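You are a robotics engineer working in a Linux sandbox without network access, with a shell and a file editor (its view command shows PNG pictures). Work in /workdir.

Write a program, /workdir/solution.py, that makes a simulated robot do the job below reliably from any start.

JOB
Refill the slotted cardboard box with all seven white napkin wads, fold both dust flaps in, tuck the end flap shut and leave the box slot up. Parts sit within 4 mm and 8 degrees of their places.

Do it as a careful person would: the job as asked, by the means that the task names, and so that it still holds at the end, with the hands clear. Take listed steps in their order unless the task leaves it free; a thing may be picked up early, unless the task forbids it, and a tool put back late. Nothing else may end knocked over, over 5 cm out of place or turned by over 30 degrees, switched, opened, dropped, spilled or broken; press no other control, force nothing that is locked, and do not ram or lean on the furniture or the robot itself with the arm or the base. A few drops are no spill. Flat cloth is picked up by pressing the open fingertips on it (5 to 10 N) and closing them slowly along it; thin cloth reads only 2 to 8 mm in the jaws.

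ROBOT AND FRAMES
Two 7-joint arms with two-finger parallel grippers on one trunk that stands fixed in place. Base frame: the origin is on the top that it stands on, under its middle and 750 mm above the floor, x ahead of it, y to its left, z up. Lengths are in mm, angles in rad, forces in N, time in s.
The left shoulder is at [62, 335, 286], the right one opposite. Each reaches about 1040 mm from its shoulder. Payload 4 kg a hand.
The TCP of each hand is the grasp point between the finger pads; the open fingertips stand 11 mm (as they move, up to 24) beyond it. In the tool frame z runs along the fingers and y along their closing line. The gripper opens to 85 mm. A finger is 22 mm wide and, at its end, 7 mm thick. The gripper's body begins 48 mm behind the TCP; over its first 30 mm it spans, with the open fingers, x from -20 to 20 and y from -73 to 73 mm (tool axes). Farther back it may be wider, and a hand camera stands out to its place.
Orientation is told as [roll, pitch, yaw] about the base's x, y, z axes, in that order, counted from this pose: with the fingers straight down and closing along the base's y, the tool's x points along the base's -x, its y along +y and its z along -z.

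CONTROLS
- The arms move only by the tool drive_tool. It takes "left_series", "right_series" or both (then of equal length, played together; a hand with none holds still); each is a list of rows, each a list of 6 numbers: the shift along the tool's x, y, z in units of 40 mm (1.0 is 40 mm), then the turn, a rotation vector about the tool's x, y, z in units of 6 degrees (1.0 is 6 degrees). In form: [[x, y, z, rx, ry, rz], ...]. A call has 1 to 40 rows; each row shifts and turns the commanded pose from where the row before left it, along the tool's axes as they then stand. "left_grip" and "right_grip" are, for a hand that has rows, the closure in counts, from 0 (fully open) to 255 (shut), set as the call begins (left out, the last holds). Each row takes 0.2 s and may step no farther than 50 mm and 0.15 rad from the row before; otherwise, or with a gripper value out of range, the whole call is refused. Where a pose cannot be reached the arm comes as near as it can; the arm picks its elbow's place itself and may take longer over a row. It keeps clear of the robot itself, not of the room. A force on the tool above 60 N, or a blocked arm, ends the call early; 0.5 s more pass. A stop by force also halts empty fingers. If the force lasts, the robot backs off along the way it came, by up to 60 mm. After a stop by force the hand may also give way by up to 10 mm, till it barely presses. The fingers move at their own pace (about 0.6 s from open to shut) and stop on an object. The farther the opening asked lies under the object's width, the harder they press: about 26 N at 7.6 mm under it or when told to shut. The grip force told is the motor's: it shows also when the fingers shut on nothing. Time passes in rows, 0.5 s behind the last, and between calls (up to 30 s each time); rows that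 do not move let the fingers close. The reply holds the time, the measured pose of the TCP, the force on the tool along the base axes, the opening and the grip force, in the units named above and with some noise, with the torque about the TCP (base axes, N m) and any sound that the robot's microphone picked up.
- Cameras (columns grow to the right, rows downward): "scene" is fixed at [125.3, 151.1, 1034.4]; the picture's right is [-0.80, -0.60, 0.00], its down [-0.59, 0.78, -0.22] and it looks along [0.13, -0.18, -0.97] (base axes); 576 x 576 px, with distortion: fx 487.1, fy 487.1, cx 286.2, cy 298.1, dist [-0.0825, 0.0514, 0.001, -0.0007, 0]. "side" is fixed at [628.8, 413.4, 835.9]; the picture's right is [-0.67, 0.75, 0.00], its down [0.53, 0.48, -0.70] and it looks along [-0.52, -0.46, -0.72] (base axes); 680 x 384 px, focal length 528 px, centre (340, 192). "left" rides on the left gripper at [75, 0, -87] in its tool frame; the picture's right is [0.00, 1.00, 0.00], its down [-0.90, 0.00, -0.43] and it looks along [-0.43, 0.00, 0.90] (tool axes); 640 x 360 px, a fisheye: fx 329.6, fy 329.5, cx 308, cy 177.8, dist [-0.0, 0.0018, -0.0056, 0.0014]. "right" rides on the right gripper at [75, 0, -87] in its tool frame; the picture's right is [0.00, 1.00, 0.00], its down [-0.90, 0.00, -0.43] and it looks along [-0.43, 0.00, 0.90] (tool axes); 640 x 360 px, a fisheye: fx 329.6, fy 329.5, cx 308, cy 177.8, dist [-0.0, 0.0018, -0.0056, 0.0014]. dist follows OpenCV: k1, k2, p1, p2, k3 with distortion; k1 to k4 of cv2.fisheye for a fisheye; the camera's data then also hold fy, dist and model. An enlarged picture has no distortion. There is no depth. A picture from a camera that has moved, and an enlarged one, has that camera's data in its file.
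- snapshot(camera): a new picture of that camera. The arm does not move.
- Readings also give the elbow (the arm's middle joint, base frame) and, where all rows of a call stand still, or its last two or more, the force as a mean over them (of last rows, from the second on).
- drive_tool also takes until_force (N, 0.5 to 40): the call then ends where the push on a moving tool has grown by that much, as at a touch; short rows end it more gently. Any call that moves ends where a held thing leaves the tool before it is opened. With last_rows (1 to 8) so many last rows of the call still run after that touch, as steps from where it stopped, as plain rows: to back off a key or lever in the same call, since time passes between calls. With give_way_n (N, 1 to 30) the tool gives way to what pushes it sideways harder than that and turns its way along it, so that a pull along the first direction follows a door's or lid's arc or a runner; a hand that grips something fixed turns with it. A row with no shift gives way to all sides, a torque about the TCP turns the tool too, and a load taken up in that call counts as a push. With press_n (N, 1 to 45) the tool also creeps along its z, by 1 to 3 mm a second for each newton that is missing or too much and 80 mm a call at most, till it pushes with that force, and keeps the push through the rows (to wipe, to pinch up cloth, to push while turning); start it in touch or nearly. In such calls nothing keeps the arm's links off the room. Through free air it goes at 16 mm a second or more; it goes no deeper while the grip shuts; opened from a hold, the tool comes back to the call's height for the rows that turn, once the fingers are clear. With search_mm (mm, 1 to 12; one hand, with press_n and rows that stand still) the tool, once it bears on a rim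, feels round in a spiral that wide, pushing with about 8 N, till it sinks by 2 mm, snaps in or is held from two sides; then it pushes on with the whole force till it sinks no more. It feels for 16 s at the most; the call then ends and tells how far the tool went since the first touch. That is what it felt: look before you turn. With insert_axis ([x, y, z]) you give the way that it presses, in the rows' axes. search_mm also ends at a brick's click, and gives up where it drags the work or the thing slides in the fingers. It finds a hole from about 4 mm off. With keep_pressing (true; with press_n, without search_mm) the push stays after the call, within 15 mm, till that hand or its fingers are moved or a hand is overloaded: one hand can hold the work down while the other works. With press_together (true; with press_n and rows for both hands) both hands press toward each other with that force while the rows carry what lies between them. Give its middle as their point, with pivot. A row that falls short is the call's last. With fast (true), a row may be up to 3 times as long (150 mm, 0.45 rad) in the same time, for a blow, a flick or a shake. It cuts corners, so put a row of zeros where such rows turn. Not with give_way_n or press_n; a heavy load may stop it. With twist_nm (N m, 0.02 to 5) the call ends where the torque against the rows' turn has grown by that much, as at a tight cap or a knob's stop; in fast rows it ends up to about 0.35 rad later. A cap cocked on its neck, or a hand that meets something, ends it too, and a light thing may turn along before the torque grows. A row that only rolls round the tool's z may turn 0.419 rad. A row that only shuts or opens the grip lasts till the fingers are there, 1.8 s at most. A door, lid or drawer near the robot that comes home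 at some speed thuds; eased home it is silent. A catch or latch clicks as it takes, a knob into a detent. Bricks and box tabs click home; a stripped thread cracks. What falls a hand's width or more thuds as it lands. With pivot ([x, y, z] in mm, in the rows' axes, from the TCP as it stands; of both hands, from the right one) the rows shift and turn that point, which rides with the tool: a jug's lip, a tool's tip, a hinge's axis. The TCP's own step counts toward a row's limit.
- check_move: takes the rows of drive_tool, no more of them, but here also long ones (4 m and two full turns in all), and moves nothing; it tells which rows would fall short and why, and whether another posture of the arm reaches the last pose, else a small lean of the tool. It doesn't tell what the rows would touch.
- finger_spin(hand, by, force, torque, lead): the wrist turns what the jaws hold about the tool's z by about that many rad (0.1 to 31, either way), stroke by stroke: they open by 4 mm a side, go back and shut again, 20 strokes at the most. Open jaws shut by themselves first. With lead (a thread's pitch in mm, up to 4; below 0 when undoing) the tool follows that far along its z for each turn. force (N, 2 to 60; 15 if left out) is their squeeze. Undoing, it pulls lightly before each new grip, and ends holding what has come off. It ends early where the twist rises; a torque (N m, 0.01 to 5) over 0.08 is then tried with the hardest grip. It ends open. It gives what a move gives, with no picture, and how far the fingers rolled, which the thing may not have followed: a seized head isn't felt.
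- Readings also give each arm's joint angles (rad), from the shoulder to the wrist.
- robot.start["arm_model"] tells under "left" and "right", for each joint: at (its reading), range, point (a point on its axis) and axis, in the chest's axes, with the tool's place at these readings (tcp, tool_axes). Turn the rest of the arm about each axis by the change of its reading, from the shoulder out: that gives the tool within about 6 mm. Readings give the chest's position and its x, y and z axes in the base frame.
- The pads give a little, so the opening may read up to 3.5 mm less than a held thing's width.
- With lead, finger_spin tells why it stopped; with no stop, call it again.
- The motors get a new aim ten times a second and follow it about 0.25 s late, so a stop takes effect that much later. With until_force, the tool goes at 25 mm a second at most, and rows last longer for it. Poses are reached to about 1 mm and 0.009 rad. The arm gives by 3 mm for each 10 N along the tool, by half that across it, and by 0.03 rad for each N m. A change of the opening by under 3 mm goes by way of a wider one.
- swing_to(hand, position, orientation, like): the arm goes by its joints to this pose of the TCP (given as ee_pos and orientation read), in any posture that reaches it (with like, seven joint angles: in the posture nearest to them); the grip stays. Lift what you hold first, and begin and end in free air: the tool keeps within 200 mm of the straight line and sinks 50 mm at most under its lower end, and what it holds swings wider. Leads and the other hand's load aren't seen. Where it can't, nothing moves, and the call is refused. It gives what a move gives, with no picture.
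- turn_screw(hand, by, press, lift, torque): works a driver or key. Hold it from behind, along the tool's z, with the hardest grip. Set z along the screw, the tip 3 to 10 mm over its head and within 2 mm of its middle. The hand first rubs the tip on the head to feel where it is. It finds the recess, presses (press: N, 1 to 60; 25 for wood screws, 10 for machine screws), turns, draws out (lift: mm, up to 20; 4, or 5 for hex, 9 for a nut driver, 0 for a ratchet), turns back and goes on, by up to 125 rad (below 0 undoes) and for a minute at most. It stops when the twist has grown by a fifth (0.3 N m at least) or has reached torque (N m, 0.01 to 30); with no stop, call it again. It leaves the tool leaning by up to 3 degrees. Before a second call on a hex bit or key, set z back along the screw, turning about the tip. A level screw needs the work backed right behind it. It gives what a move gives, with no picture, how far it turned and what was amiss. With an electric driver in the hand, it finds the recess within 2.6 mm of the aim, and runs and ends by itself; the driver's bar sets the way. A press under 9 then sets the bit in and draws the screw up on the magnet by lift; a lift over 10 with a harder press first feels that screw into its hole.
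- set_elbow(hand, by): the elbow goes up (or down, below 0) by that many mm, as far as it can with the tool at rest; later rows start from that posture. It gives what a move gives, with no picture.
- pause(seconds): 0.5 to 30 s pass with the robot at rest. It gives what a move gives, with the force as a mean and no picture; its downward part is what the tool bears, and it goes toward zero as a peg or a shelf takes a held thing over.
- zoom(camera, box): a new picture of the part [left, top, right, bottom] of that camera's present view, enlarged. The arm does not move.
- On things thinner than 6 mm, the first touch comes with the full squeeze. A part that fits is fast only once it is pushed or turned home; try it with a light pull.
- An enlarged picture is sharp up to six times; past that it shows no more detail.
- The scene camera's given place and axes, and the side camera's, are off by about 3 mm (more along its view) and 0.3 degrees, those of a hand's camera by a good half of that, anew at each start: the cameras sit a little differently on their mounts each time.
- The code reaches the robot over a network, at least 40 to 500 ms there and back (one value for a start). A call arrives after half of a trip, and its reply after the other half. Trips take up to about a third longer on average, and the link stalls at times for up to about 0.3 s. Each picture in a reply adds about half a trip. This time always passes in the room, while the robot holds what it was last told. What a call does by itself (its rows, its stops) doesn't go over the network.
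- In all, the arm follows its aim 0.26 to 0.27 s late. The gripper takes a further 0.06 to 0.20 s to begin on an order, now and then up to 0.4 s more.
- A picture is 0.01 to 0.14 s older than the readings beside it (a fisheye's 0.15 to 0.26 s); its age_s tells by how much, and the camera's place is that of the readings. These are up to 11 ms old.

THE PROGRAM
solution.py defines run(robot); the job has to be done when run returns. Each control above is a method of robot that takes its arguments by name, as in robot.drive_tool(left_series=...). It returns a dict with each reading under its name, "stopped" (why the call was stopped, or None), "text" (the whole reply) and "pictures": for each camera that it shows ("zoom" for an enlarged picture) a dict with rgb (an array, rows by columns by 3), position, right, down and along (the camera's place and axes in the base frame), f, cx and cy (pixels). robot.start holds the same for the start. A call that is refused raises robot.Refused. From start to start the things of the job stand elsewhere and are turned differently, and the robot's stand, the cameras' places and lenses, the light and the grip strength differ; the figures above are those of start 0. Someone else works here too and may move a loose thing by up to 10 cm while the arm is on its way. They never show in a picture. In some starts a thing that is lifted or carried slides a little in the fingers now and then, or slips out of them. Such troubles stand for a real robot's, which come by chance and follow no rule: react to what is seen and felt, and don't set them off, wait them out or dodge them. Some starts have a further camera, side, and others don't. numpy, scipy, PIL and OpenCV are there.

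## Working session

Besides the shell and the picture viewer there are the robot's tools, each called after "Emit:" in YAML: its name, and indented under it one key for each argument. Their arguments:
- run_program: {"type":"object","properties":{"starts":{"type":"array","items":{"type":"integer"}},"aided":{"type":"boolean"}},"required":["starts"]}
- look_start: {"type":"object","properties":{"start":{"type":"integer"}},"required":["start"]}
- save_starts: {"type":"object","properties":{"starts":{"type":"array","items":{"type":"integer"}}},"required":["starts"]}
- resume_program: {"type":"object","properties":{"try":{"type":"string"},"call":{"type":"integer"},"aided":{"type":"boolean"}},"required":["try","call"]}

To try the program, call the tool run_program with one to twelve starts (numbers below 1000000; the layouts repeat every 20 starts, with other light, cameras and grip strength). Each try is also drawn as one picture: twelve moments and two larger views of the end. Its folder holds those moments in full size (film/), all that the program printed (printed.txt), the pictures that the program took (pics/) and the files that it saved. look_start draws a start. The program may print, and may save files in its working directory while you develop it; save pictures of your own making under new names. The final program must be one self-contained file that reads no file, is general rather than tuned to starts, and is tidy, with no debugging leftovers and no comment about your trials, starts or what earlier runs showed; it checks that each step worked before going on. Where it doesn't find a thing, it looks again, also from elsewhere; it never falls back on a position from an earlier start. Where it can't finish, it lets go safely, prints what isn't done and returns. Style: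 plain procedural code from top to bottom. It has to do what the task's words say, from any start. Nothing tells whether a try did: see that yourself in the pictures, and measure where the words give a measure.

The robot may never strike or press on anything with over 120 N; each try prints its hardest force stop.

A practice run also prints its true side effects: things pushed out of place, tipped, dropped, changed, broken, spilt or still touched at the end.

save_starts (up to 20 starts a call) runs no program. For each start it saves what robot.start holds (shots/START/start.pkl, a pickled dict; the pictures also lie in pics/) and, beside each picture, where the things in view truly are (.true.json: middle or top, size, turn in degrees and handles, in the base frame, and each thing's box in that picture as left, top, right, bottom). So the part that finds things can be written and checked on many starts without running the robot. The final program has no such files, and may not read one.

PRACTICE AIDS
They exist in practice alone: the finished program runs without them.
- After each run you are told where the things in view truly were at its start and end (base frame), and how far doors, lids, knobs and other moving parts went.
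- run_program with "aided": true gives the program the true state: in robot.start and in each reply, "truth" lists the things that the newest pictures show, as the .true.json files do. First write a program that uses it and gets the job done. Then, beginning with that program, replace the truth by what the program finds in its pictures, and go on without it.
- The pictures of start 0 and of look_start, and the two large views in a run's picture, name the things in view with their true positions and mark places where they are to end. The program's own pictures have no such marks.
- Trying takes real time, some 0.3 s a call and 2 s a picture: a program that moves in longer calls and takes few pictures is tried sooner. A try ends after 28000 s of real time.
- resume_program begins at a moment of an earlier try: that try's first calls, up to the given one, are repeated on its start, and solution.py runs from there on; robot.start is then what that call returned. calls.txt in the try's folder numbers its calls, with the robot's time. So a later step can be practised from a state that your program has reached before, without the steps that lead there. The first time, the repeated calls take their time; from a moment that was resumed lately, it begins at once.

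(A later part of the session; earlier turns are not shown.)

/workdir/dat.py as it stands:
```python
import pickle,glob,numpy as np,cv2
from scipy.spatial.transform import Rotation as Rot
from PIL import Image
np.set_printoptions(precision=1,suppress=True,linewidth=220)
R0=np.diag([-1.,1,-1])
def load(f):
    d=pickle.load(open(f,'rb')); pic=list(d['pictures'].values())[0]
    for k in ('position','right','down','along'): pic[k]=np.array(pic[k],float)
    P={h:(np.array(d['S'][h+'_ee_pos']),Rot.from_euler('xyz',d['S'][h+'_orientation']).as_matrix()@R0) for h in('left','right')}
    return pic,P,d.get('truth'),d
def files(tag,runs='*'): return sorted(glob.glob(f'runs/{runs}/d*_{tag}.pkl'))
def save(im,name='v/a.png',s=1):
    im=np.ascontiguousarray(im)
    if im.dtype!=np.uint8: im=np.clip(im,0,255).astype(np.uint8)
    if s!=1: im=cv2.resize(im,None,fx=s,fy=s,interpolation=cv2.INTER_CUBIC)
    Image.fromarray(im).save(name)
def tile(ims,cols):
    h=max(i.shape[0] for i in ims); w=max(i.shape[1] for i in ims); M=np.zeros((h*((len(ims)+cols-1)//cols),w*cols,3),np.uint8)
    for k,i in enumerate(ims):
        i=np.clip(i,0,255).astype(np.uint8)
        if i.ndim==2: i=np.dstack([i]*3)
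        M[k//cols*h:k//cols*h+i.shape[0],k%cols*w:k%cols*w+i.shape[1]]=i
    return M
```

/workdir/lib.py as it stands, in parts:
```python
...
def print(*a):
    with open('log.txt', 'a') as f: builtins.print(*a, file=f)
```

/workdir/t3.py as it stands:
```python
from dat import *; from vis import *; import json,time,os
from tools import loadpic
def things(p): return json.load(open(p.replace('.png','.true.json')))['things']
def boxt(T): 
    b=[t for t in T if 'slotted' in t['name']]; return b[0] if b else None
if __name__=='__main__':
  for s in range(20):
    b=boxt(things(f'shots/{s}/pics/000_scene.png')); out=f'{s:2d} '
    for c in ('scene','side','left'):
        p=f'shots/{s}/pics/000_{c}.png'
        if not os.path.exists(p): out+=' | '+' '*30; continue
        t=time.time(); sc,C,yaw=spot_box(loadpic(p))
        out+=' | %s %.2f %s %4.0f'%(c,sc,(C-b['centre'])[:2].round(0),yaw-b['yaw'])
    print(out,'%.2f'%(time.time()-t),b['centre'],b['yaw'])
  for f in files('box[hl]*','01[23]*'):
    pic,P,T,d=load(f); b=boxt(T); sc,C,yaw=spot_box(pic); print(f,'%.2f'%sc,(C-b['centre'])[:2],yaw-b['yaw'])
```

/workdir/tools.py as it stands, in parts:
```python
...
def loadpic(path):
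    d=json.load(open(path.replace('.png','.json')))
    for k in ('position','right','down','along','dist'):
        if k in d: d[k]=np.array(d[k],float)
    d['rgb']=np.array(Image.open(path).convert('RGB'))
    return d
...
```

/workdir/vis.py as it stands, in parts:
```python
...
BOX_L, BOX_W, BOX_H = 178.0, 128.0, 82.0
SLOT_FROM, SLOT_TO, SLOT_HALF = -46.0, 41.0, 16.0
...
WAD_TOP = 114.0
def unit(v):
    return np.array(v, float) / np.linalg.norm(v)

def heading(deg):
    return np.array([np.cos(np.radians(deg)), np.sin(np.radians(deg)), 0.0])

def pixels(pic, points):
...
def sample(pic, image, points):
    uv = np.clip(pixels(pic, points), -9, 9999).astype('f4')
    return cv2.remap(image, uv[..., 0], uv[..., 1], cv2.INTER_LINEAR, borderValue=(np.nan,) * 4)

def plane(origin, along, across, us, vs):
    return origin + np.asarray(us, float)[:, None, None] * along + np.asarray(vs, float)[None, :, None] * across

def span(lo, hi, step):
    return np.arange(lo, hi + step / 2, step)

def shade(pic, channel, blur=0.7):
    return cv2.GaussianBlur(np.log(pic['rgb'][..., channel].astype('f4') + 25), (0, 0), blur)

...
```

View /workdir/v/a.png

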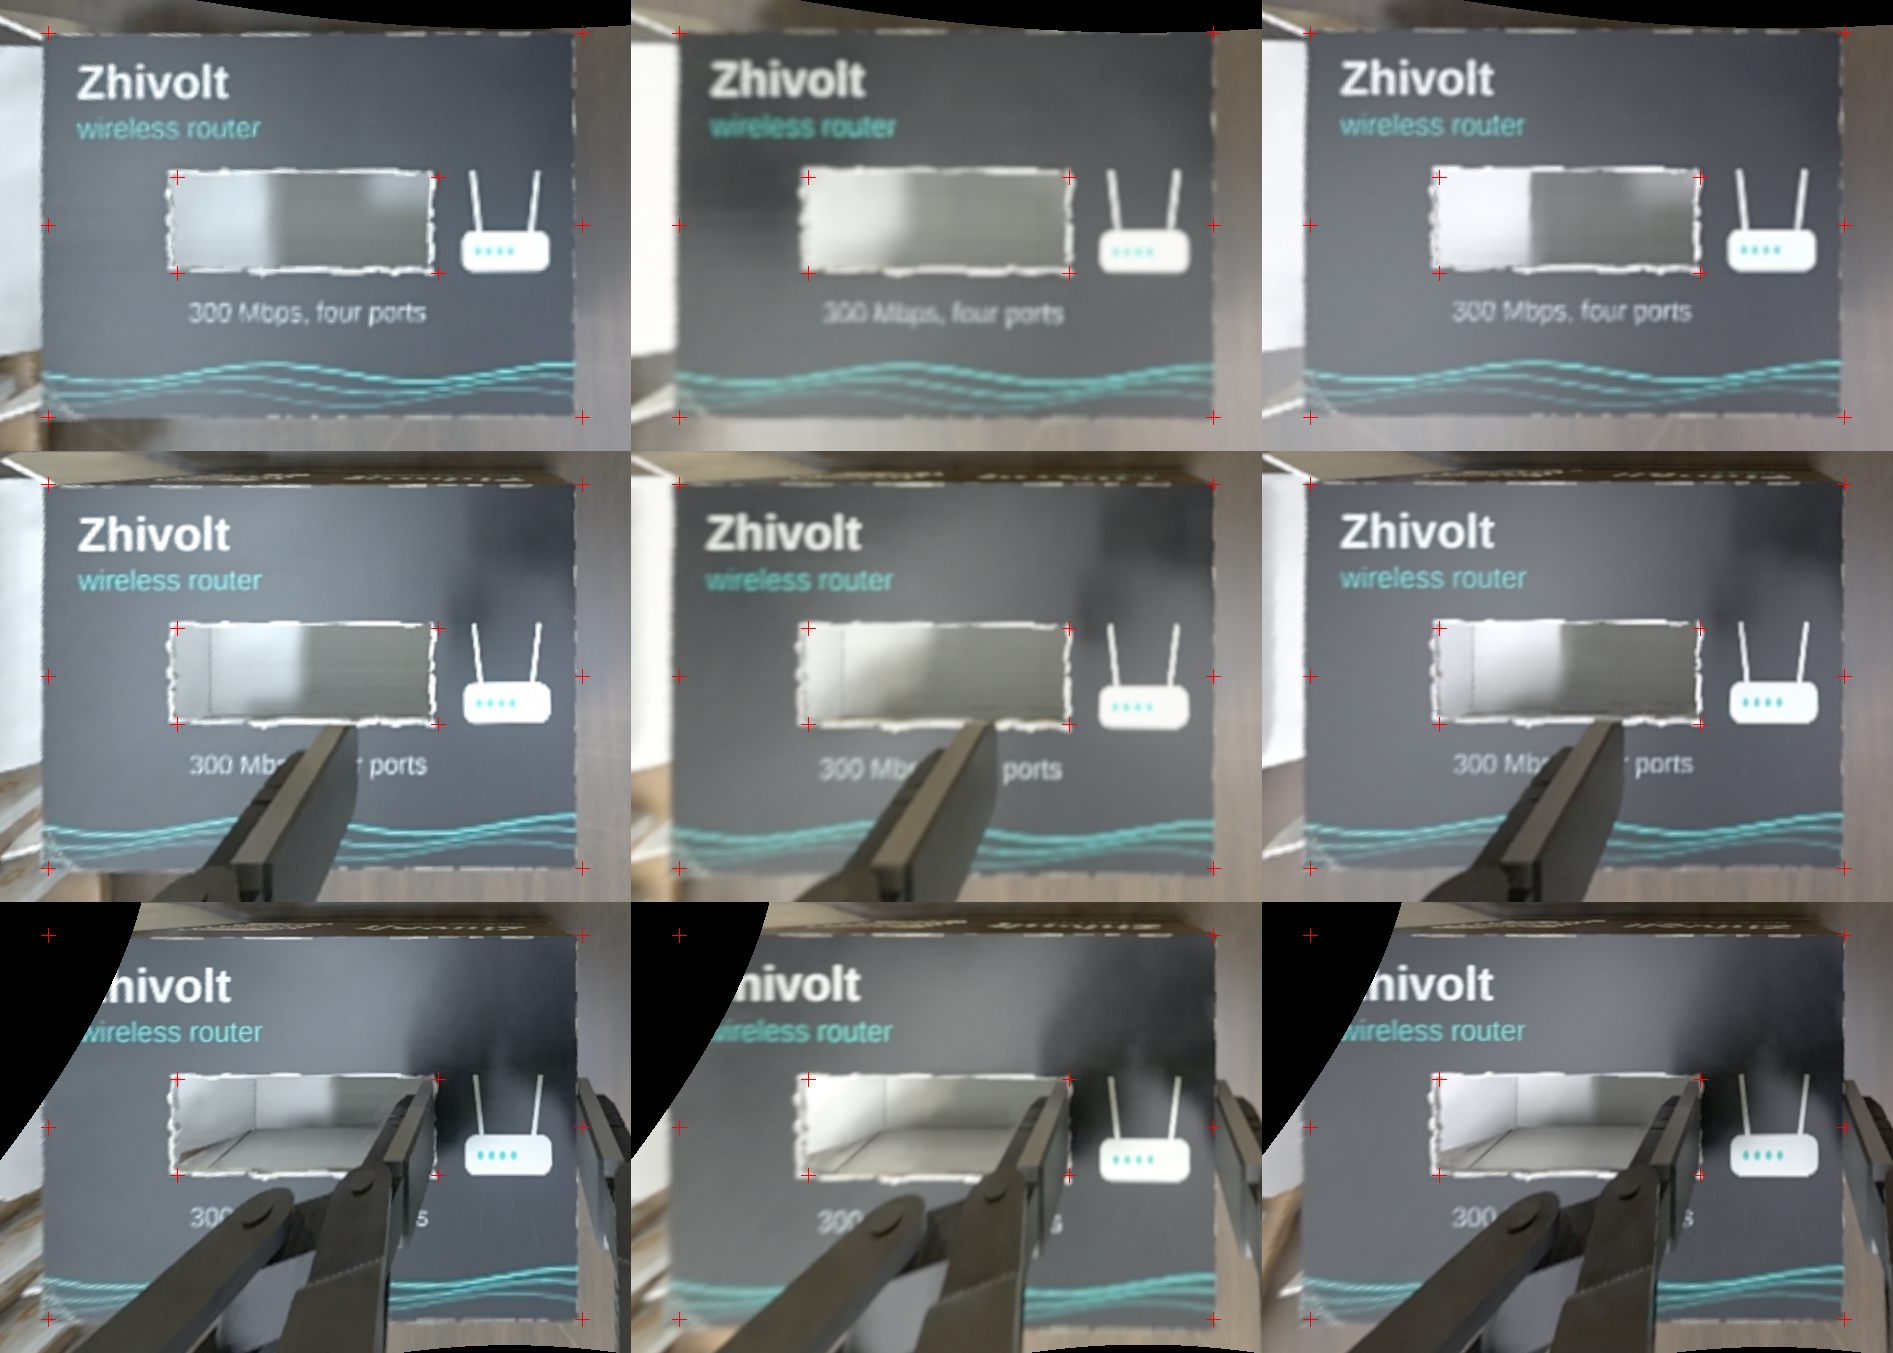

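```bash
cd /workdir && cat >> vis.py <<'EOF'

def outline(*sides, count=12):
    """Points along the sides (u0, v0, u1, v1), each with the normal to its left, where it is brighter."""
    rows = []
    for u0, v0, u1, v1 in sides:
        normal = unit([v0 - v1, u1 - u0])
        rows += [[u0 + (u1 - u0) * s, v0 + (v1 - v0) * s, *normal] for s in (np.arange(count) + 0.5) / count]
    return np.array(rows).reshape(len(sides), count, 4)

def fit_outline(pic, image, sides, origin, along, up, reach, sweep, widest=6.0):
    across = np.cross(up, along)
    best, width = np.zeros(3), np.array([reach, reach, np.radians(sweep)])
    count = 9
    while width[0] > 0.3:
        trials = best + width * np.stack(np.meshgrid(*[np.linspace(-1, 1, count)] * 3), -1).reshape(-1, 3)
        offsets = np.clip(width[0] / 2, 1.2, widest) * np.array([-1, -0.4, 0.4, 1])
        flat = sides[..., None, :2] + offsets[:, None] * sides[..., None, 2:]
        u, v = flat.reshape(-1, 2).T
        c, s = np.cos(trials[:, 2:]), np.sin(trials[:, 2:])
        points = origin + (trials[:, :1] + c * u - s * v)[..., None] * along + (trials[:, 1:2] + s * u + c * v)[..., None] * across
        seen = sample(pic, image, points).reshape(len(trials), *flat.shape[:3])
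        steps = np.nan_to_num(seen[..., 2:].mean(-1) - seen[..., :2].mean(-1))
        k = np.tanh(steps).mean((1, 2)).argmax()
        best, width, count = trials[k], width * 0.4, 5
    return origin + best[0] * along + best[1] * across, np.cos(best[2]) * along + np.sin(best[2]) * across, np.median(steps[k], axis=1)

BOX_SIDES = outline((-44, -16.5, 36, -16.5), (40.5, -13, 40.5, 13), (36, 18, -44, 18), (-48.5, 13, -48.5, -13), (-90, -50, -90, 0), (-90, 0, -90, 50))
WAD_SIDES = outline((-70, -4, 0, -4), (0, -4, 70, -4), (70, 4, 0, 4), (0, 4, -70, 4), (74, -2, 74, 2), (-74, 2, -74, -2))

def spot_wads(pic, middle=(280, -180), reach=330):
    step = 2.0
    image = shade(pic, 2, 0.5)
    white = np.nanpercentile(image, 97)
    grid = span(-reach, reach, step)
    found = []
    for yaw in span(45, 135, 3):
        along = heading(yaw)
        points = plane(np.array([*middle, WAD_TOP]), along, heading(yaw + 90), grid, grid)
        view = cv2.blur(sample(pic, image, points), (1, 1))
        view = np.nan_to_num(view, nan=0)
        bar = cv2.blur(view, (3, 1))
        sides = np.maximum(np.roll(bar, 4, 1), np.roll(bar, -4, 1)), np.minimum(np.roll(bar, 4, 1), np.roll(bar, -4, 1))
        ridge = np.clip(bar - sides[0], -0.1, 0.15) * 2 + np.clip(bar - sides[1], 0, 0.6) * 0.5
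        ridge = ridge * np.clip(1 + 1.5 * (bar - white), 0, 1) * (sides[1] > 1)
        score = cv2.blur(ridge, (1, 73))
        peaks = (score == cv2.dilate(score, np.ones((41, 9)))) & (score > 0.15)
        found += [(float(s), p, along) for s, p in zip(score[peaks], points[peaks])]
    wads = []
    for s, p, along in sorted(found, key=lambda f: -f[0]):
        if all(abs((p - q) @ np.cross(Z, e)) > 25 or abs((p - q) @ e) > 140 for _, q, e in wads):
            wads.append((s, p, along))
    return wads
EOF
cat > t4.py <<'EOF'
from t3 import *
def yawof(v): return np.degrees(np.arctan2(v[1],v[0]))
def cmp(ws,T):
    tw=[t for t in T if 'wad' in t['name'] and 55<t['centre'][2]<67 and t['centre'][1]<0]
    out=[];fp=[];hit=set()
    for s,p,e in ws:
        d=[(p-t['centre'])[:2] for t in tw]; r=[(x@heading(t['yaw'])[:2],x@heading(t['yaw']+90)[:2]) for x,t in zip(d,tw)]
        k=[i for i,x in enumerate(r) if abs(x[0])<40 and abs(x[1])<15]
        if k: out.append((s,*r[k[0]],yawof(e)-tw[k[0]]['yaw'])); hit.add(k[0])
        else: fp.append('%.2f@%d,%d'%(s,p[0],p[1]))
    o=np.array(out).reshape(-1,4)
    return '%d/%d'%(len(hit),len(tw))+(' s %.2f..%.2f err %s'%(o[:,0].min(),o[:,0].max(),abs(o[:,1:]).max(0)) if len(o) else '')+' FP '+' '.join(fp[:4])
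if __name__=='__main__':
  rng=np.random.default_rng(0)
  for f in files('box[hl]*','01[23]*'):
    pic,P,T,d=load(f); b=boxt(T)
    for k in range(2):
        t=time.time()
        C,L,st=fit_outline(pic,shade(pic,0),BOX_SIDES,np.array([*b['centre'][:2]+rng.uniform(-12,12,2),82]),heading(b['yaw']+rng.uniform(-5,5)),Z,16,8)
        print(f,(C-b['centre'])[:2],'%.1f'%(yawof(L)-b['yaw']),(st*10),'%.2f'%(time.time()-t))
  for s in range(20):
    T=things(f'shots/{s}/pics/000_scene.png'); t=time.time()
    print(s,' || '.join(cmp(spot_wads(loadpic(f'shots/{s}/pics/000_{c}.png')),T) for c in('scene','side')),'%.1f'%(time.time()-t))
  for f in files('survey','013*')+files('hover[0-5]','013*'):
    pic,P,T,d=load(f); print(f,cmp(spot_wads(pic),T))
EOF
python3 t4.py
```

```text
runs/013_start0/d001_boxhigh.pkl [-0.7 -1. ] -0.3 [5.9 8.2 6.3 4.7 5.3 6.5] 0.05
runs/013_start0/d001_boxhigh.pkl [-0.8 -1.1] -0.1 [5.9 8.  6.6 4.8 5.1 6.4] 0.04
runs/013_start0/d002_boxlow.pkl [-0.2 -0.7] 0.0 [7.5 8.7 6.2 4.9 5.5 6.8] 0.04
runs/013_start0/d002_boxlow.pkl [-0.2 -0.8] -0.2 [7.6 8.4 6.  4.8 5.9 6.8] 0.04
runs/013_start3/d001_boxhigh.pkl [-0.8  1. ] -0.5 [4.5 4.6 4.6 3.9 5.  6.4] 0.04
runs/013_start3/d001_boxhigh.pkl [-0.8  0.8] -0.5 [4.5 3.8 4.7 4.2 5.1 6.7] 0.03
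runs/013_start3/d002_boxlow.pkl [0.2 0.2] 0.1 [3.9 3.7 5.6 1.8 2.3 4.1] 0.03
runs/013_start3/d002_boxlow.pkl [0.4 0.2] 0.1 [4.3 4.2 5.1 1.5 2.1 3.9] 0.03
runs/013_start9/d001_boxhigh.pkl [-1.4 -0.1] -0.3 [5.5 5.9 7.4 4.8 4.6 5.6] 0.03
runs/013_start9/d001_boxhigh.pkl [-1.5 -0.2] -0.3 [5.3 5.7 7.3 4.8 4.7 5.9] 0.04
runs/013_start9/d002_boxlow.pkl [-0.8  0.3] 0.2 [6.  4.6 7.2 4.1 2.7 4.7] 0.04
runs/013_start9/d002_boxlow.pkl [-0.8  0.3] 0.3 [6.  4.3 7.2 4.1 2.6 5. ] 0.03
0 7/7 s 0.33..0.54 err [5.4 6.1 2. ] FP 0.34@550,-540 0.32@-139,-368 0.29@704,-73 0.26@-108,-363 || 7/7 s 0.39..0.55 err [2.  3.7 2. ] FP 0.31@633,-205 0.28@572,-333 0.24@395,-627 0.22@466,-246 0.6
1 7/7 s 0.48..0.53 err [2.6 1.2 1. ] FP 0.38@592,0 0.32@558,31 0.31@298,-619 0.30@328,-644 || 7/7 s 0.46..0.55 err [5.1 1.1 1. ] FP 0.34@31,-187 0.32@621,-218 0.31@606,123 0.31@649,79 0.8
2 7/7 s 0.41..0.54 err [2.9 2.6 1. ] FP 0.25@555,187 0.23@574,-28 0.22@581,-299 0.22@-115,-403 || 0/7 FP  0.5
3 6/7 s 0.15..0.19 err [2.  2.9 6. ] FP 0.33@595,-11 0.28@566,-17 0.25@278,285 0.19@632,-27 || 6/7 s 0.60..0.60 err [4.4 5.  0. ] FP 0.58@195,-225 0.38@599,-346 0.31@598,-71 0.31@97,-359 0.6
4 0/7 FP 0.36@397,190 0.32@278,285 0.30@381,269 0.29@420,262 || 7/7 s 0.23..0.25 err [31.8  4.5  4. ] FP 0.36@-45,-318 0.26@86,-465 0.22@210,114 0.17@-25,-302 0.5
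5 7/7 s 0.57..0.60 err [2. 2. 1.] FP 0.40@598,-71 0.37@597,-310 0.35@701,-3 0.25@483,115 || 5/7 s 0.25..0.27 err [5.7 3.8 7. ] FP 0.29@162,-192 0.26@218,150 0.26@289,-211 0.21@463,-369 0.6
6 7/7 s 0.49..0.56 err [9.2 1.4 1. ] FP 0.54@-48,-389 0.35@448,180 0.32@441,253 0.30@653,-454 || 7/7 s 0.55..0.58 err [5.8 1.2 1. ] FP 0.32@683,-186 0.28@11,196 0.27@73,119 0.27@172,-99 0.6
7 7/7 s 0.57..0.60 err [6.7 6.  1. ] FP 0.38@-59,-348 0.36@507,-413 0.32@567,-29 0.32@553,109 || 0/7 FP 0.29@-12,-351 0.17@264,145 0.7
8 7/7 s 0.57..0.60 err [7.9 3.1 1. ] FP 0.36@554,161 0.33@187,-341 0.33@564,18 0.31@446,-198 || 0/7 FP 0.20@32,-399 0.19@-41,-325 0.15@236,113 0.6
9 7/7 s 0.47..0.58 err [19.9  3.6  0. ] FP 0.36@515,210 0.21@-34,-417 0.18@623,100 0.17@536,61 || 6/7 s 0.25..0.35 err [12.5  3.6  3. ] FP 0.32@314,-229 0.26@123,-496 0.22@-179,-127 0.7
10 7/7 s 0.60..0.60 err [4.9 3.8 0. ] FP 0.31@570,-26 0.31@549,190 0.29@568,-382 0.28@672,-148 || 6/7 s 0.23..0.27 err [39.7  5.5  3. ] FP 0.31@166,-170 0.22@454,-269 0.22@435,-394 0.20@215,145 0.7
11 7/7 s 0.60..0.60 err [4.7 6.2 0. ] FP 0.46@567,182 0.35@578,29 0.32@453,236 0.31@584,-308 || 7/7 s 0.51..0.56 err [2.1 2.2 0. ] FP 0.31@735,-164 0.27@71,228 0.26@489,235 0.25@484,-174 0.5
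12 7/7 s 0.16..0.20 err [2.6 6.4 6. ] FP 0.37@604,-40 0.31@589,146 0.27@552,197 0.25@624,118 || 7/7 s 0.31..0.59 err [1.8 4.5 0. ] FP 0.32@630,-290 0.31@722,-61 0.31@26,194 0.29@566,-410 0.6
13 0/7 FP 0.37@325,281 0.28@381,265 0.27@202,146 0.20@-7,-353 || 7/7 s 0.50..0.59 err [5.2 6.8 2. ] FP 0.52@732,-82 0.37@654,-225 0.36@36,-403 0.31@-72,-300 0.6
14 7/7 s 0.60..0.60 err [9.1 0.7 1. ] FP 0.32@634,88 0.32@647,-110 0.31@496,216 0.31@539,-375 || 4/7 s 0.18..0.26 err [7.4 2.  4. ] FP 0.37@69,-441 0.33@-77,-286 0.24@377,-146 0.22@255,-203 0.6
15 0/7 FP 0.36@381,265 0.30@402,183 0.30@329,228 0.28@479,169 || 6/7 s 0.17..0.49 err [23.2  6.4  5. ] FP 0.24@507,222 0.23@463,158 0.23@-74,-107 0.21@199,160 0.7
16 7/7 s 0.55..0.57 err [4.5 1.  0. ] FP 0.38@360,215 0.34@435,175 0.33@535,126 0.32@480,165 || 0/7 FP 0.30@-45,-321 0.20@226,134 0.6
17 7/7 s 0.39..0.55 err [7.7 3.8 1. ] FP 0.45@665,75 0.37@-122,-413 0.31@-93,-452 0.30@-134,-355 || 7/7 s 0.24..0.46 err [4.2 5.2 2. ] FP 0.29@-1,-362 0.24@24,-430 0.22@226,151 0.18@184,275 0.7
18 7/7 s 0.56..0.60 err [1.9 5.2 0. ] FP 0.37@718,-33 0.36@518,180 0.35@-128,-388 0.33@678,54 || 0/7 FP 0.27@-5,-350 0.16@225,109 0.6
19 7/7 s 0.48..0.55 err [2.2 1.5 1. ] FP 0.34@656,-42 0.34@507,169 0.34@563,-403 0.30@538,163 || 7/7 s 0.29..0.51 err [2.5 1.8 2. ] FP 0.36@-140,11 0.36@-51,-159 0.31@-20,-311 0.31@11,-554 0.7
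runs/013_start0/d005_survey.pkl 5/7 s 0.24..0.47 err [35.  2.  2.] FP 0.26@601,-221 0.25@143,-236 0.25@159,-524 0.22@493,-182
runs/013_start3/d005_survey.pkl 7/7 s 0.18..0.60 err [8.  4.4 0. ] FP 0.30@481,-194 0.28@175,-522 0.26@557,-373 0.23@610,-218
runs/013_start9/d005_survey.pkl 6/7 s 0.55..0.60 err [2.1 4.4 0. ] FP 0.32@170,-268 0.23@-3,-357 0.21@506,-435 0.18@567,-394
runs/013_start0/d006_hover0.pkl 7/7 s 0.37..0.58 err [1.5 2.5 2. ] FP 
runs/013_start0/d009_hover1.pkl 0/6 FP 0.23@135,-220 0.23@303,-229 0.22@345,-231 0.21@264,-242
runs/013_start0/d012_hover2.pkl 0/5 FP 
runs/013_start0/d015_hover3.pkl 0/4 FP 
runs/013_start0/d018_hover4.pkl 0/3 FP 
runs/013_start0/d021_hover5.pkl 0/2 FP 
runs/013_start3/d006_hover0.pkl 7/7 s 0.32..0.60 err [0.8 6.4 0. ] FP 0.25@518,-166
runs/013_start3/d009_hover1.pkl 6/6 s 0.21..0.59 err [1.  6.4 0. ] FP 0.22@502,-194 0.15@446,-134
runs/013_start3/d012_hover2.pkl 5/5 s 0.35..0.50 err [25.8  6.4  0. ] FP 0.22@486,-198
runs/013_start3/d015_hover3.pkl 0/4 FP 0.18@282,-256 0.16@322,-279
runs/013_start3/d018_hover4.pkl 0/3 FP 
runs/013_start3/d021_hover5.pkl 0/2 FP 
runs/013_start9/d006_hover0.pkl 7/7 s 0.49..0.60 err [2.2 6.9 0. ] FP 
runs/013_start9/d009_hover1.pkl 6/6 s 0.48..0.60 err [2.7 5.6 0. ] FP 
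runs/013_start9/d012_hover2.pkl 5/5 s 0.52..0.59 err [2.4 5.6 0. ] FP 
runs/013_start9/d015_hover3.pkl 0/4 FP 0.24@232,-321 0.23@160,-279 0.22@196,-300 0.21@267,-341
runs/013_start9/d018_hover4.pkl 0/3 FP 
runs/013_start9/d021_hover5.pkl 0/2 FP 
```

```bash
cd /workdir && python3 -c "
from t4 import *
ims=[]
pics=[load('runs/013_start0/d012_hover2.pkl')[0],load('runs/013_start0/d005_survey.pkl')[0],load('runs/013_start3/d012_hover2.pkl')[0]]+[loadpic(f'shots/{s}/pics/000_{c}.png') for s,c in [(4,'scene'),(13,'scene'),(3,'scene'),(12,'scene'),(7,'side'),(2,'side')]]
for pic in pics:
    pts=plane(np.array([280,-190,114.]),Y,X,span(-180,180,1),span(-250,250,1))
    ims.append(np.nan_to_num(sample(pic,pic['rgb'].astype('f4'),pts)))
save(tile(ims,3))
"
```

```text
(no output)
```

View /workdir/v/a.png

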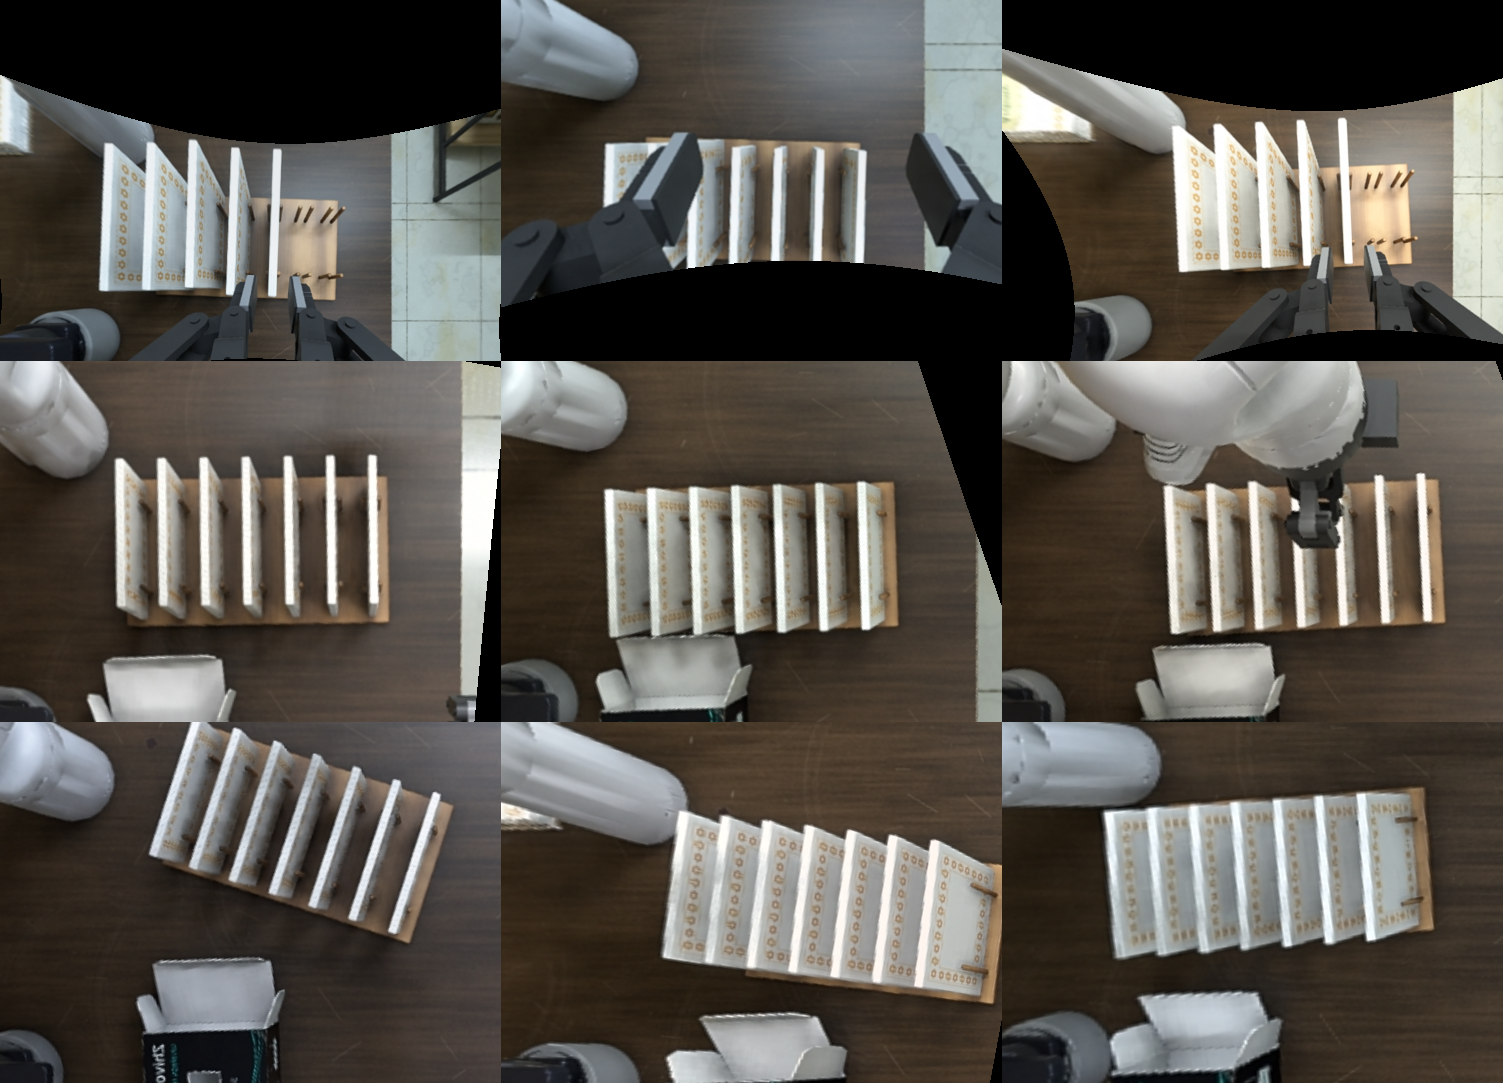

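```bash
cd /workdir && sed -i 's/view = cv2.blur(sample(pic, image, points), (1, 1))/view = sample(pic, image, points)/' vis.py && python3 t4.py | tail -41
```

```text
0 7/7 s 0.33..0.54 err [5.4 6.1 2. ] FP 0.34@550,-540 0.32@-139,-368 0.29@704,-73 0.26@-108,-363 || 7/7 s 0.39..0.55 err [2.  3.7 2. ] FP 0.33@151,-524 0.31@633,-205 0.31@528,-60 0.28@572,-333 0.6
1 7/7 s 0.48..0.53 err [2.6 1.2 1. ] FP 0.38@592,0 0.32@558,31 0.31@298,-619 0.30@328,-644 || 7/7 s 0.48..0.59 err [3.1 1.1 1. ] FP 0.34@31,-187 0.32@621,-218 0.31@606,123 0.31@649,79 0.7
2 7/7 s 0.41..0.54 err [2.9 2.6 1. ] FP 0.25@555,187 0.23@574,-28 0.22@581,-299 0.22@-115,-403 || 7/7 s 0.36..0.54 err [3.9 0.5 1. ] FP 0.16@538,-516 0.6
3 7/7 s 0.34..0.58 err [2.  3.6 3. ] FP 0.33@595,-11 0.28@566,-17 0.27@560,-253 0.25@278,285 || 6/7 s 0.60..0.60 err [4.4 5.  0. ] FP 0.58@195,-225 0.38@599,-346 0.31@598,-71 0.31@97,-359 0.7
4 7/7 s 0.53..0.57 err [2.1 3.  1. ] FP 0.36@397,190 0.32@278,285 0.30@381,269 0.29@420,262 || 7/7 s 0.43..0.56 err [3. 3. 1.] FP 0.36@-45,-318 0.27@77,-462 0.22@210,114 0.17@-25,-302 0.6
5 7/7 s 0.57..0.60 err [2. 2. 1.] FP 0.40@598,-71 0.37@597,-310 0.35@701,-3 0.25@483,115 || 7/7 s 0.52..0.59 err [3. 2. 1.] FP 0.26@218,150 0.22@461,-369 0.18@162,-21 0.17@455,-237 0.6
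6 7/7 s 0.49..0.56 err [9.2 1.4 1. ] FP 0.54@-48,-389 0.35@448,180 0.32@441,253 0.30@653,-454 || 7/7 s 0.55..0.58 err [5.8 1.2 1. ] FP 0.32@683,-186 0.28@11,196 0.27@73,119 0.27@172,-99 0.7
7 7/7 s 0.57..0.60 err [6.7 6.  1. ] FP 0.38@-59,-348 0.36@507,-413 0.32@567,-29 0.32@553,109 || 7/7 s 0.41..0.52 err [0.9 3.1 1. ] FP 0.29@-11,-352 0.23@266,149 0.15@297,190 0.6
8 7/7 s 0.57..0.60 err [7.9 3.1 1. ] FP 0.36@554,161 0.33@187,-341 0.33@564,18 0.31@446,-198 || 7/7 s 0.39..0.53 err [3.6 3.5 1. ] FP 0.27@224,147 0.20@-97,-454 0.20@32,-399 0.20@200,90 0.6
9 7/7 s 0.47..0.58 err [19.9  3.6  0. ] FP 0.36@515,210 0.25@-34,-417 0.18@623,100 0.17@-61,-428 || 7/7 s 0.39..0.55 err [2.2 3.6 0. ] FP 0.26@123,-496 0.22@-179,-127 0.5
10 7/7 s 0.60..0.60 err [4.9 3.8 0. ] FP 0.31@570,-26 0.31@549,190 0.29@568,-382 0.28@672,-148 || 7/7 s 0.51..0.60 err [2.9 3.5 0. ] FP 0.31@9,-484 0.22@435,-394 0.22@454,-269 0.20@215,145 0.6
11 7/7 s 0.60..0.60 err [4.7 6.2 0. ] FP 0.46@567,182 0.35@578,29 0.32@453,236 0.31@584,-308 || 7/7 s 0.51..0.56 err [2.1 2.2 0. ] FP 0.31@735,-164 0.27@71,228 0.26@489,235 0.25@484,-174 0.6
12 7/7 s 0.47..0.58 err [0.7 1.8 0. ] FP 0.37@604,-40 0.34@548,-357 0.31@589,146 0.27@552,197 || 7/7 s 0.31..0.59 err [1.8 4.5 0. ] FP 0.32@630,-290 0.31@722,-61 0.31@26,194 0.29@566,-410 0.7
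13 7/7 s 0.56..0.60 err [8.6 2.7 1. ] FP 0.37@325,281 0.28@381,265 0.27@202,146 0.20@-7,-353 || 7/7 s 0.50..0.59 err [5.2 6.8 2. ] FP 0.52@732,-82 0.37@654,-225 0.36@36,-403 0.31@-72,-300 0.6
14 7/7 s 0.60..0.60 err [9.1 0.7 1. ] FP 0.32@634,88 0.32@647,-110 0.31@496,216 0.31@539,-375 || 7/7 s 0.39..0.51 err [6.1 4.2 2. ] FP 0.37@66,-441 0.33@-77,-286 0.18@244,-9 0.18@-18,-308 0.6
15 7/7 s 0.28..0.60 err [2.1 1.1 1. ] FP 0.37@545,-43 0.36@381,265 0.35@531,-305 0.30@402,183 || 7/7 s 0.24..0.60 err [20.9  5.   2. ] FP 0.24@507,222 0.24@-58,-476 0.23@463,158 0.23@-74,-107 0.6
16 7/7 s 0.55..0.57 err [4.5 1.  0. ] FP 0.38@360,215 0.34@435,175 0.33@535,126 0.32@480,165 || 7/7 s 0.45..0.59 err [4.2 3.6 0. ] FP 0.30@-45,-321 0.20@226,139 0.5
17 7/7 s 0.39..0.55 err [7.7 3.8 1. ] FP 0.45@665,75 0.37@-122,-413 0.31@-93,-452 0.30@-134,-355 || 7/7 s 0.24..0.46 err [4.2 5.2 2. ] FP 0.29@-1,-362 0.25@-9,-396 0.24@24,-430 0.22@226,151 0.5
18 7/7 s 0.56..0.60 err [1.9 5.2 0. ] FP 0.37@718,-33 0.36@518,180 0.35@-128,-388 0.33@678,54 || 7/7 s 0.46..0.58 err [5.9 3.2 0. ] FP 0.28@-7,-350 0.19@222,135 0.15@-2,-469 0.15@164,217 0.5
19 7/7 s 0.48..0.55 err [2.2 1.5 1. ] FP 0.34@656,-42 0.34@507,169 0.34@563,-403 0.30@538,163 || 7/7 s 0.29..0.51 err [2.5 1.8 2. ] FP 0.36@-140,11 0.36@-51,-159 0.34@9,-554 0.33@28,-505 0.5
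runs/013_start0/d005_survey.pkl 5/7 s 0.32..0.47 err [35.   6.9  5. ] FP 0.28@154,-510 0.26@601,-221 0.25@143,-236 0.25@685,-83
runs/013_start3/d005_survey.pkl 6/7 s 0.18..0.60 err [7.4 3.3 0. ] FP 0.30@171,-516 0.30@481,-194 0.26@557,-373 0.23@607,-221
runs/013_start9/d005_survey.pkl 6/7 s 0.55..0.60 err [2.1 4.4 0. ] FP 0.32@170,-268 0.23@-3,-357 0.22@506,-435 0.18@567,-394
runs/013_start0/d006_hover0.pkl 7/7 s 0.37..0.58 err [2.  2.5 2. ] FP 0.23@38,-280 0.18@551,15
runs/013_start0/d009_hover1.pkl 6/6 s 0.41..0.59 err [2.1 3.  1. ] FP 0.18@444,-110 0.15@-26,-339
runs/013_start0/d012_hover2.pkl 5/5 s 0.50..0.60 err [1.3 1.7 1. ] FP 0.25@426,-92
runs/013_start0/d015_hover3.pkl 4/4 s 0.55..0.59 err [2. 2. 1.] FP 0.22@410,-72
runs/013_start0/d018_hover4.pkl 3/3 s 0.59..0.60 err [1.1 1.7 1. ] FP 0.26@396,-78
runs/013_start0/d021_hover5.pkl 2/2 s 0.60..0.60 err [1.3 1.5 1. ] FP 0.19@378,-48
runs/013_start3/d006_hover0.pkl 7/7 s 0.32..0.60 err [0.8 6.4 0. ] FP 0.25@518,-166
runs/013_start3/d009_hover1.pkl 6/6 s 0.21..0.59 err [1.  6.4 0. ] FP 0.22@502,-194 0.16@53,-287 0.15@446,-134 0.15@589,-25
runs/013_start3/d012_hover2.pkl 5/5 s 0.42..0.59 err [1.4 6.4 0. ] FP 0.22@486,-204
runs/013_start3/d015_hover3.pkl 4/4 s 0.46..0.59 err [1.5 6.4 0. ] FP 0.31@466,-128
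runs/013_start3/d018_hover4.pkl 3/3 s 0.56..0.59 err [1.3 2.4 0. ] FP 0.27@454,-204
runs/013_start3/d021_hover5.pkl 2/2 s 0.58..0.60 err [1.3 2.4 1. ] FP 0.29@434,-100
runs/013_start9/d006_hover0.pkl 7/7 s 0.49..0.60 err [2.2 6.9 0. ] FP 
runs/013_start9/d009_hover1.pkl 6/6 s 0.48..0.60 err [2.7 5.6 0. ] FP 
runs/013_start9/d012_hover2.pkl 5/5 s 0.52..0.59 err [2.4 5.6 0. ] FP 0.15@482,-316
runs/013_start9/d015_hover3.pkl 4/4 s 0.59..0.60 err [2.4 4.4 0. ] FP 
runs/013_start9/d018_hover4.pkl 3/3 s 0.59..0.60 err [1.2 3.6 0. ] FP 0.21@450,-282
runs/013_start9/d021_hover5.pkl 2/2 s 0.60..0.60 err [1.2 2.  0. ] FP 0.25@427,-474 0.21@450,-459 0.19@432,-236 0.16@368,-247
```

```bash
cd /workdir && cat >> vis.py <<'EOF'

def shifted(position, rotation=np.eye(3)):
    pose = np.eye(4)
    pose[:3, :3], pose[:3, 3] = rotation, position
    return pose

def apply(pose, points):
    return np.asarray(points, float) @ pose[:3, :3].T + pose[:3, 3]

def top_view(pic, box):
    points = plane(np.array([0, 0, BOX_H]), X, Y, span(-BOX_L - 20, 20, 0.5), span(-BOX_W / 2 - 20, BOX_W / 2 + 20, 0.5))
    view = sample(pic, shade(pic, 1), apply(box, points))
    return points, np.nan_to_num(view), np.isfinite(view)

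def learn_marks(pic, box):
    points, view, seen = top_view(pic, box)
    a, w = points[..., 0], points[..., 1]
    free = (w > -BOX_W / 2 - 1) & (a < -6) & (a > 6 - BOX_L) & ((w < -SLOT_HALF - 6) | (a < -138) & (w < BOX_W / 2 - 6))
    free &= cv2.erode(seen.astype('u1'), np.ones((31, 31))) > 0
    corners = cv2.goodFeaturesToTrack(view, 60, 0.004, 12, mask=free.astype('u1'), blockSize=11)
    return [(i, j, view[i - 12:i + 13, j - 12:j + 13]) for j, i in corners[:, 0].astype(int)]

def track_box(pic, box, marks):
    for reach in (26, 6):
        points, view, _ = top_view(pic, box)
        known, found = [], []
        for i, j, patch in marks:
            window = view[i - 12 - reach:i + 13 + reach, j - 12 - reach:j + 13 + reach]
            score = cv2.resize(cv2.matchTemplate(window, patch, cv2.TM_CCOEFF_NORMED), None, fx=5, fy=5, interpolation=cv2.INTER_LANCZOS4)
            if score.max() > 0.8:
                offset = (np.array(np.unravel_index(score.argmax(), score.shape)) - 2) / 5 - reach
                known.append(points[i, j])
                found.append(points[i, j] + 0.5 * np.append(offset, 0))
        if len(known) < 10:
            return None
        seen = pixels(pic, apply(box, found))
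        grip = shifted([-154, 0, 76])
        moved = lambda x: box @ grip @ shifted(x[:3], Rotation.from_rotvec(x[3:] / 100).as_matrix()) @ np.linalg.inv(grip)
        fit = least_squares(lambda x: np.append(pixels(pic, apply(moved(x), known)) - seen, 0.05 * x), np.zeros(6), loss='soft_l1', f_scale=0.5)
        box = moved(fit.x)
    return box, len(known), np.median(abs(fit.fun[:-6]))
EOF
cat > t5.py <<'EOF'
from t3 import *
def T4(p): return shifted(*p)
for s in (0,3,9):
    pic,P,T,d=load(files('boxgrip',f'013_start{s}')[0])
    inh=shifted([0,-(178-d['S']['left_finger_gap']/2),P['left'][0][2]],np.array([[0,-1,0],[-1,0,0],[0,0,-1.]]))
    marks=learn_marks(pic,T4(P['left'])@inh); print(s,len(marks),'gap',d['S']['left_finger_gap'],P['left'][0])
    for tag in ('boxgrip','boxwork','boxfull'):
        pic,P,T,d=load(files(tag,f'013_start{s}')[0]); t=time.time()
        b0=T4(P['left'])@inh; r=track_box(pic,b0,marks)
        b,n,res=r; D=np.linalg.inv(b0)@b
        g=lambda n:[t for t in T if t['name']==n]
        h=g('box end flap'); 
        print(tag,n,'%.2f'%res,'shift',D[:3,3],'rot',Rot.from_matrix(D[:3,:3]).as_rotvec(degrees=True),'centre',apply(np.linalg.inv(b),boxt(T)['centre']),'hinge',h and apply(np.linalg.inv(b),h[0]['pivot']),'%.2f'%(time.time()-t))
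pic,P,T,d=load(files('boxgrip',f'013_start9')[0])
pts,view,_=top_view(pic,T4(P['left'])@inh); im=np.dstack([np.exp(view)]*3).astype('u1').copy()
for i,j,_ in marks: cv2.circle(im,(int(j),int(i)),3,(255,0,0))
save(im,s=2)
EOF
python3 t5.py
```

```text
0 33 gap 47.8 [182.3 146.2  90.5]
boxgrip 33 0.00 shift [-0. -0. -0.] rot [-0.  0. -0.] centre [-88.8  -0.   41.1] hinge [0.4 0.1 2.3] 0.06
boxwork 27 0.05 shift [ 0.6 -0.4  0.2] rot [ 0.1 -0.1 -0.1] centre [-89.3   0.7  40.9] hinge [0.3 0.6 2.2] 0.06
boxfull 27 0.04 shift [ 0.7 -0.4  0.3] rot [ 0.  -0.1 -0. ] centre [-89.8   0.3  41.8] hinge [-0.3  0.6  2.8] 0.06
3 34 gap 48.1 [232.5 145.4  90.6]
boxgrip 34 0.01 shift [-0. -0. -0.] rot [-0.  0.  0.] centre [-88.5  -0.1  41. ] hinge [ 0.6 -0.   2. ] 0.05
boxwork 29 0.09 shift [-0.3  0.2  0.1] rot [ 0.  -0.3 -0. ] centre [-88.5  -0.7  41.6] hinge [ 0.3 -0.4  1.9] 0.06
boxfull 29 0.55 shift [2.9 2.9 2.4] rot [ 2.3 -2.4 -0.9] centre [-89.2  -3.7  44.7] hinge [-0.5 -4.7  5.1] 0.07
9 40 gap 48.0 [233.   94.8  90.7]
boxgrip 40 0.00 shift [-0. -0. -0.] rot [-0.  0.  0.] centre [-89.   -0.7  41.1] hinge [ 1.1 -0.5  2.3] 0.07
boxwork 30 0.06 shift [1.  0.  0.8] rot [ 0.5 -0.3 -0.1] centre [-89.4  -0.9  41. ] hinge [-0.5 -0.8  1.8] 0.07
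boxfull 32 0.05 shift [ 2.1 -0.2  0.3] rot [ 0.3 -1.  -0.1] centre [-89.   -1.1  41.5] hinge [-0.2 -0.6  2.9] 0.07
```

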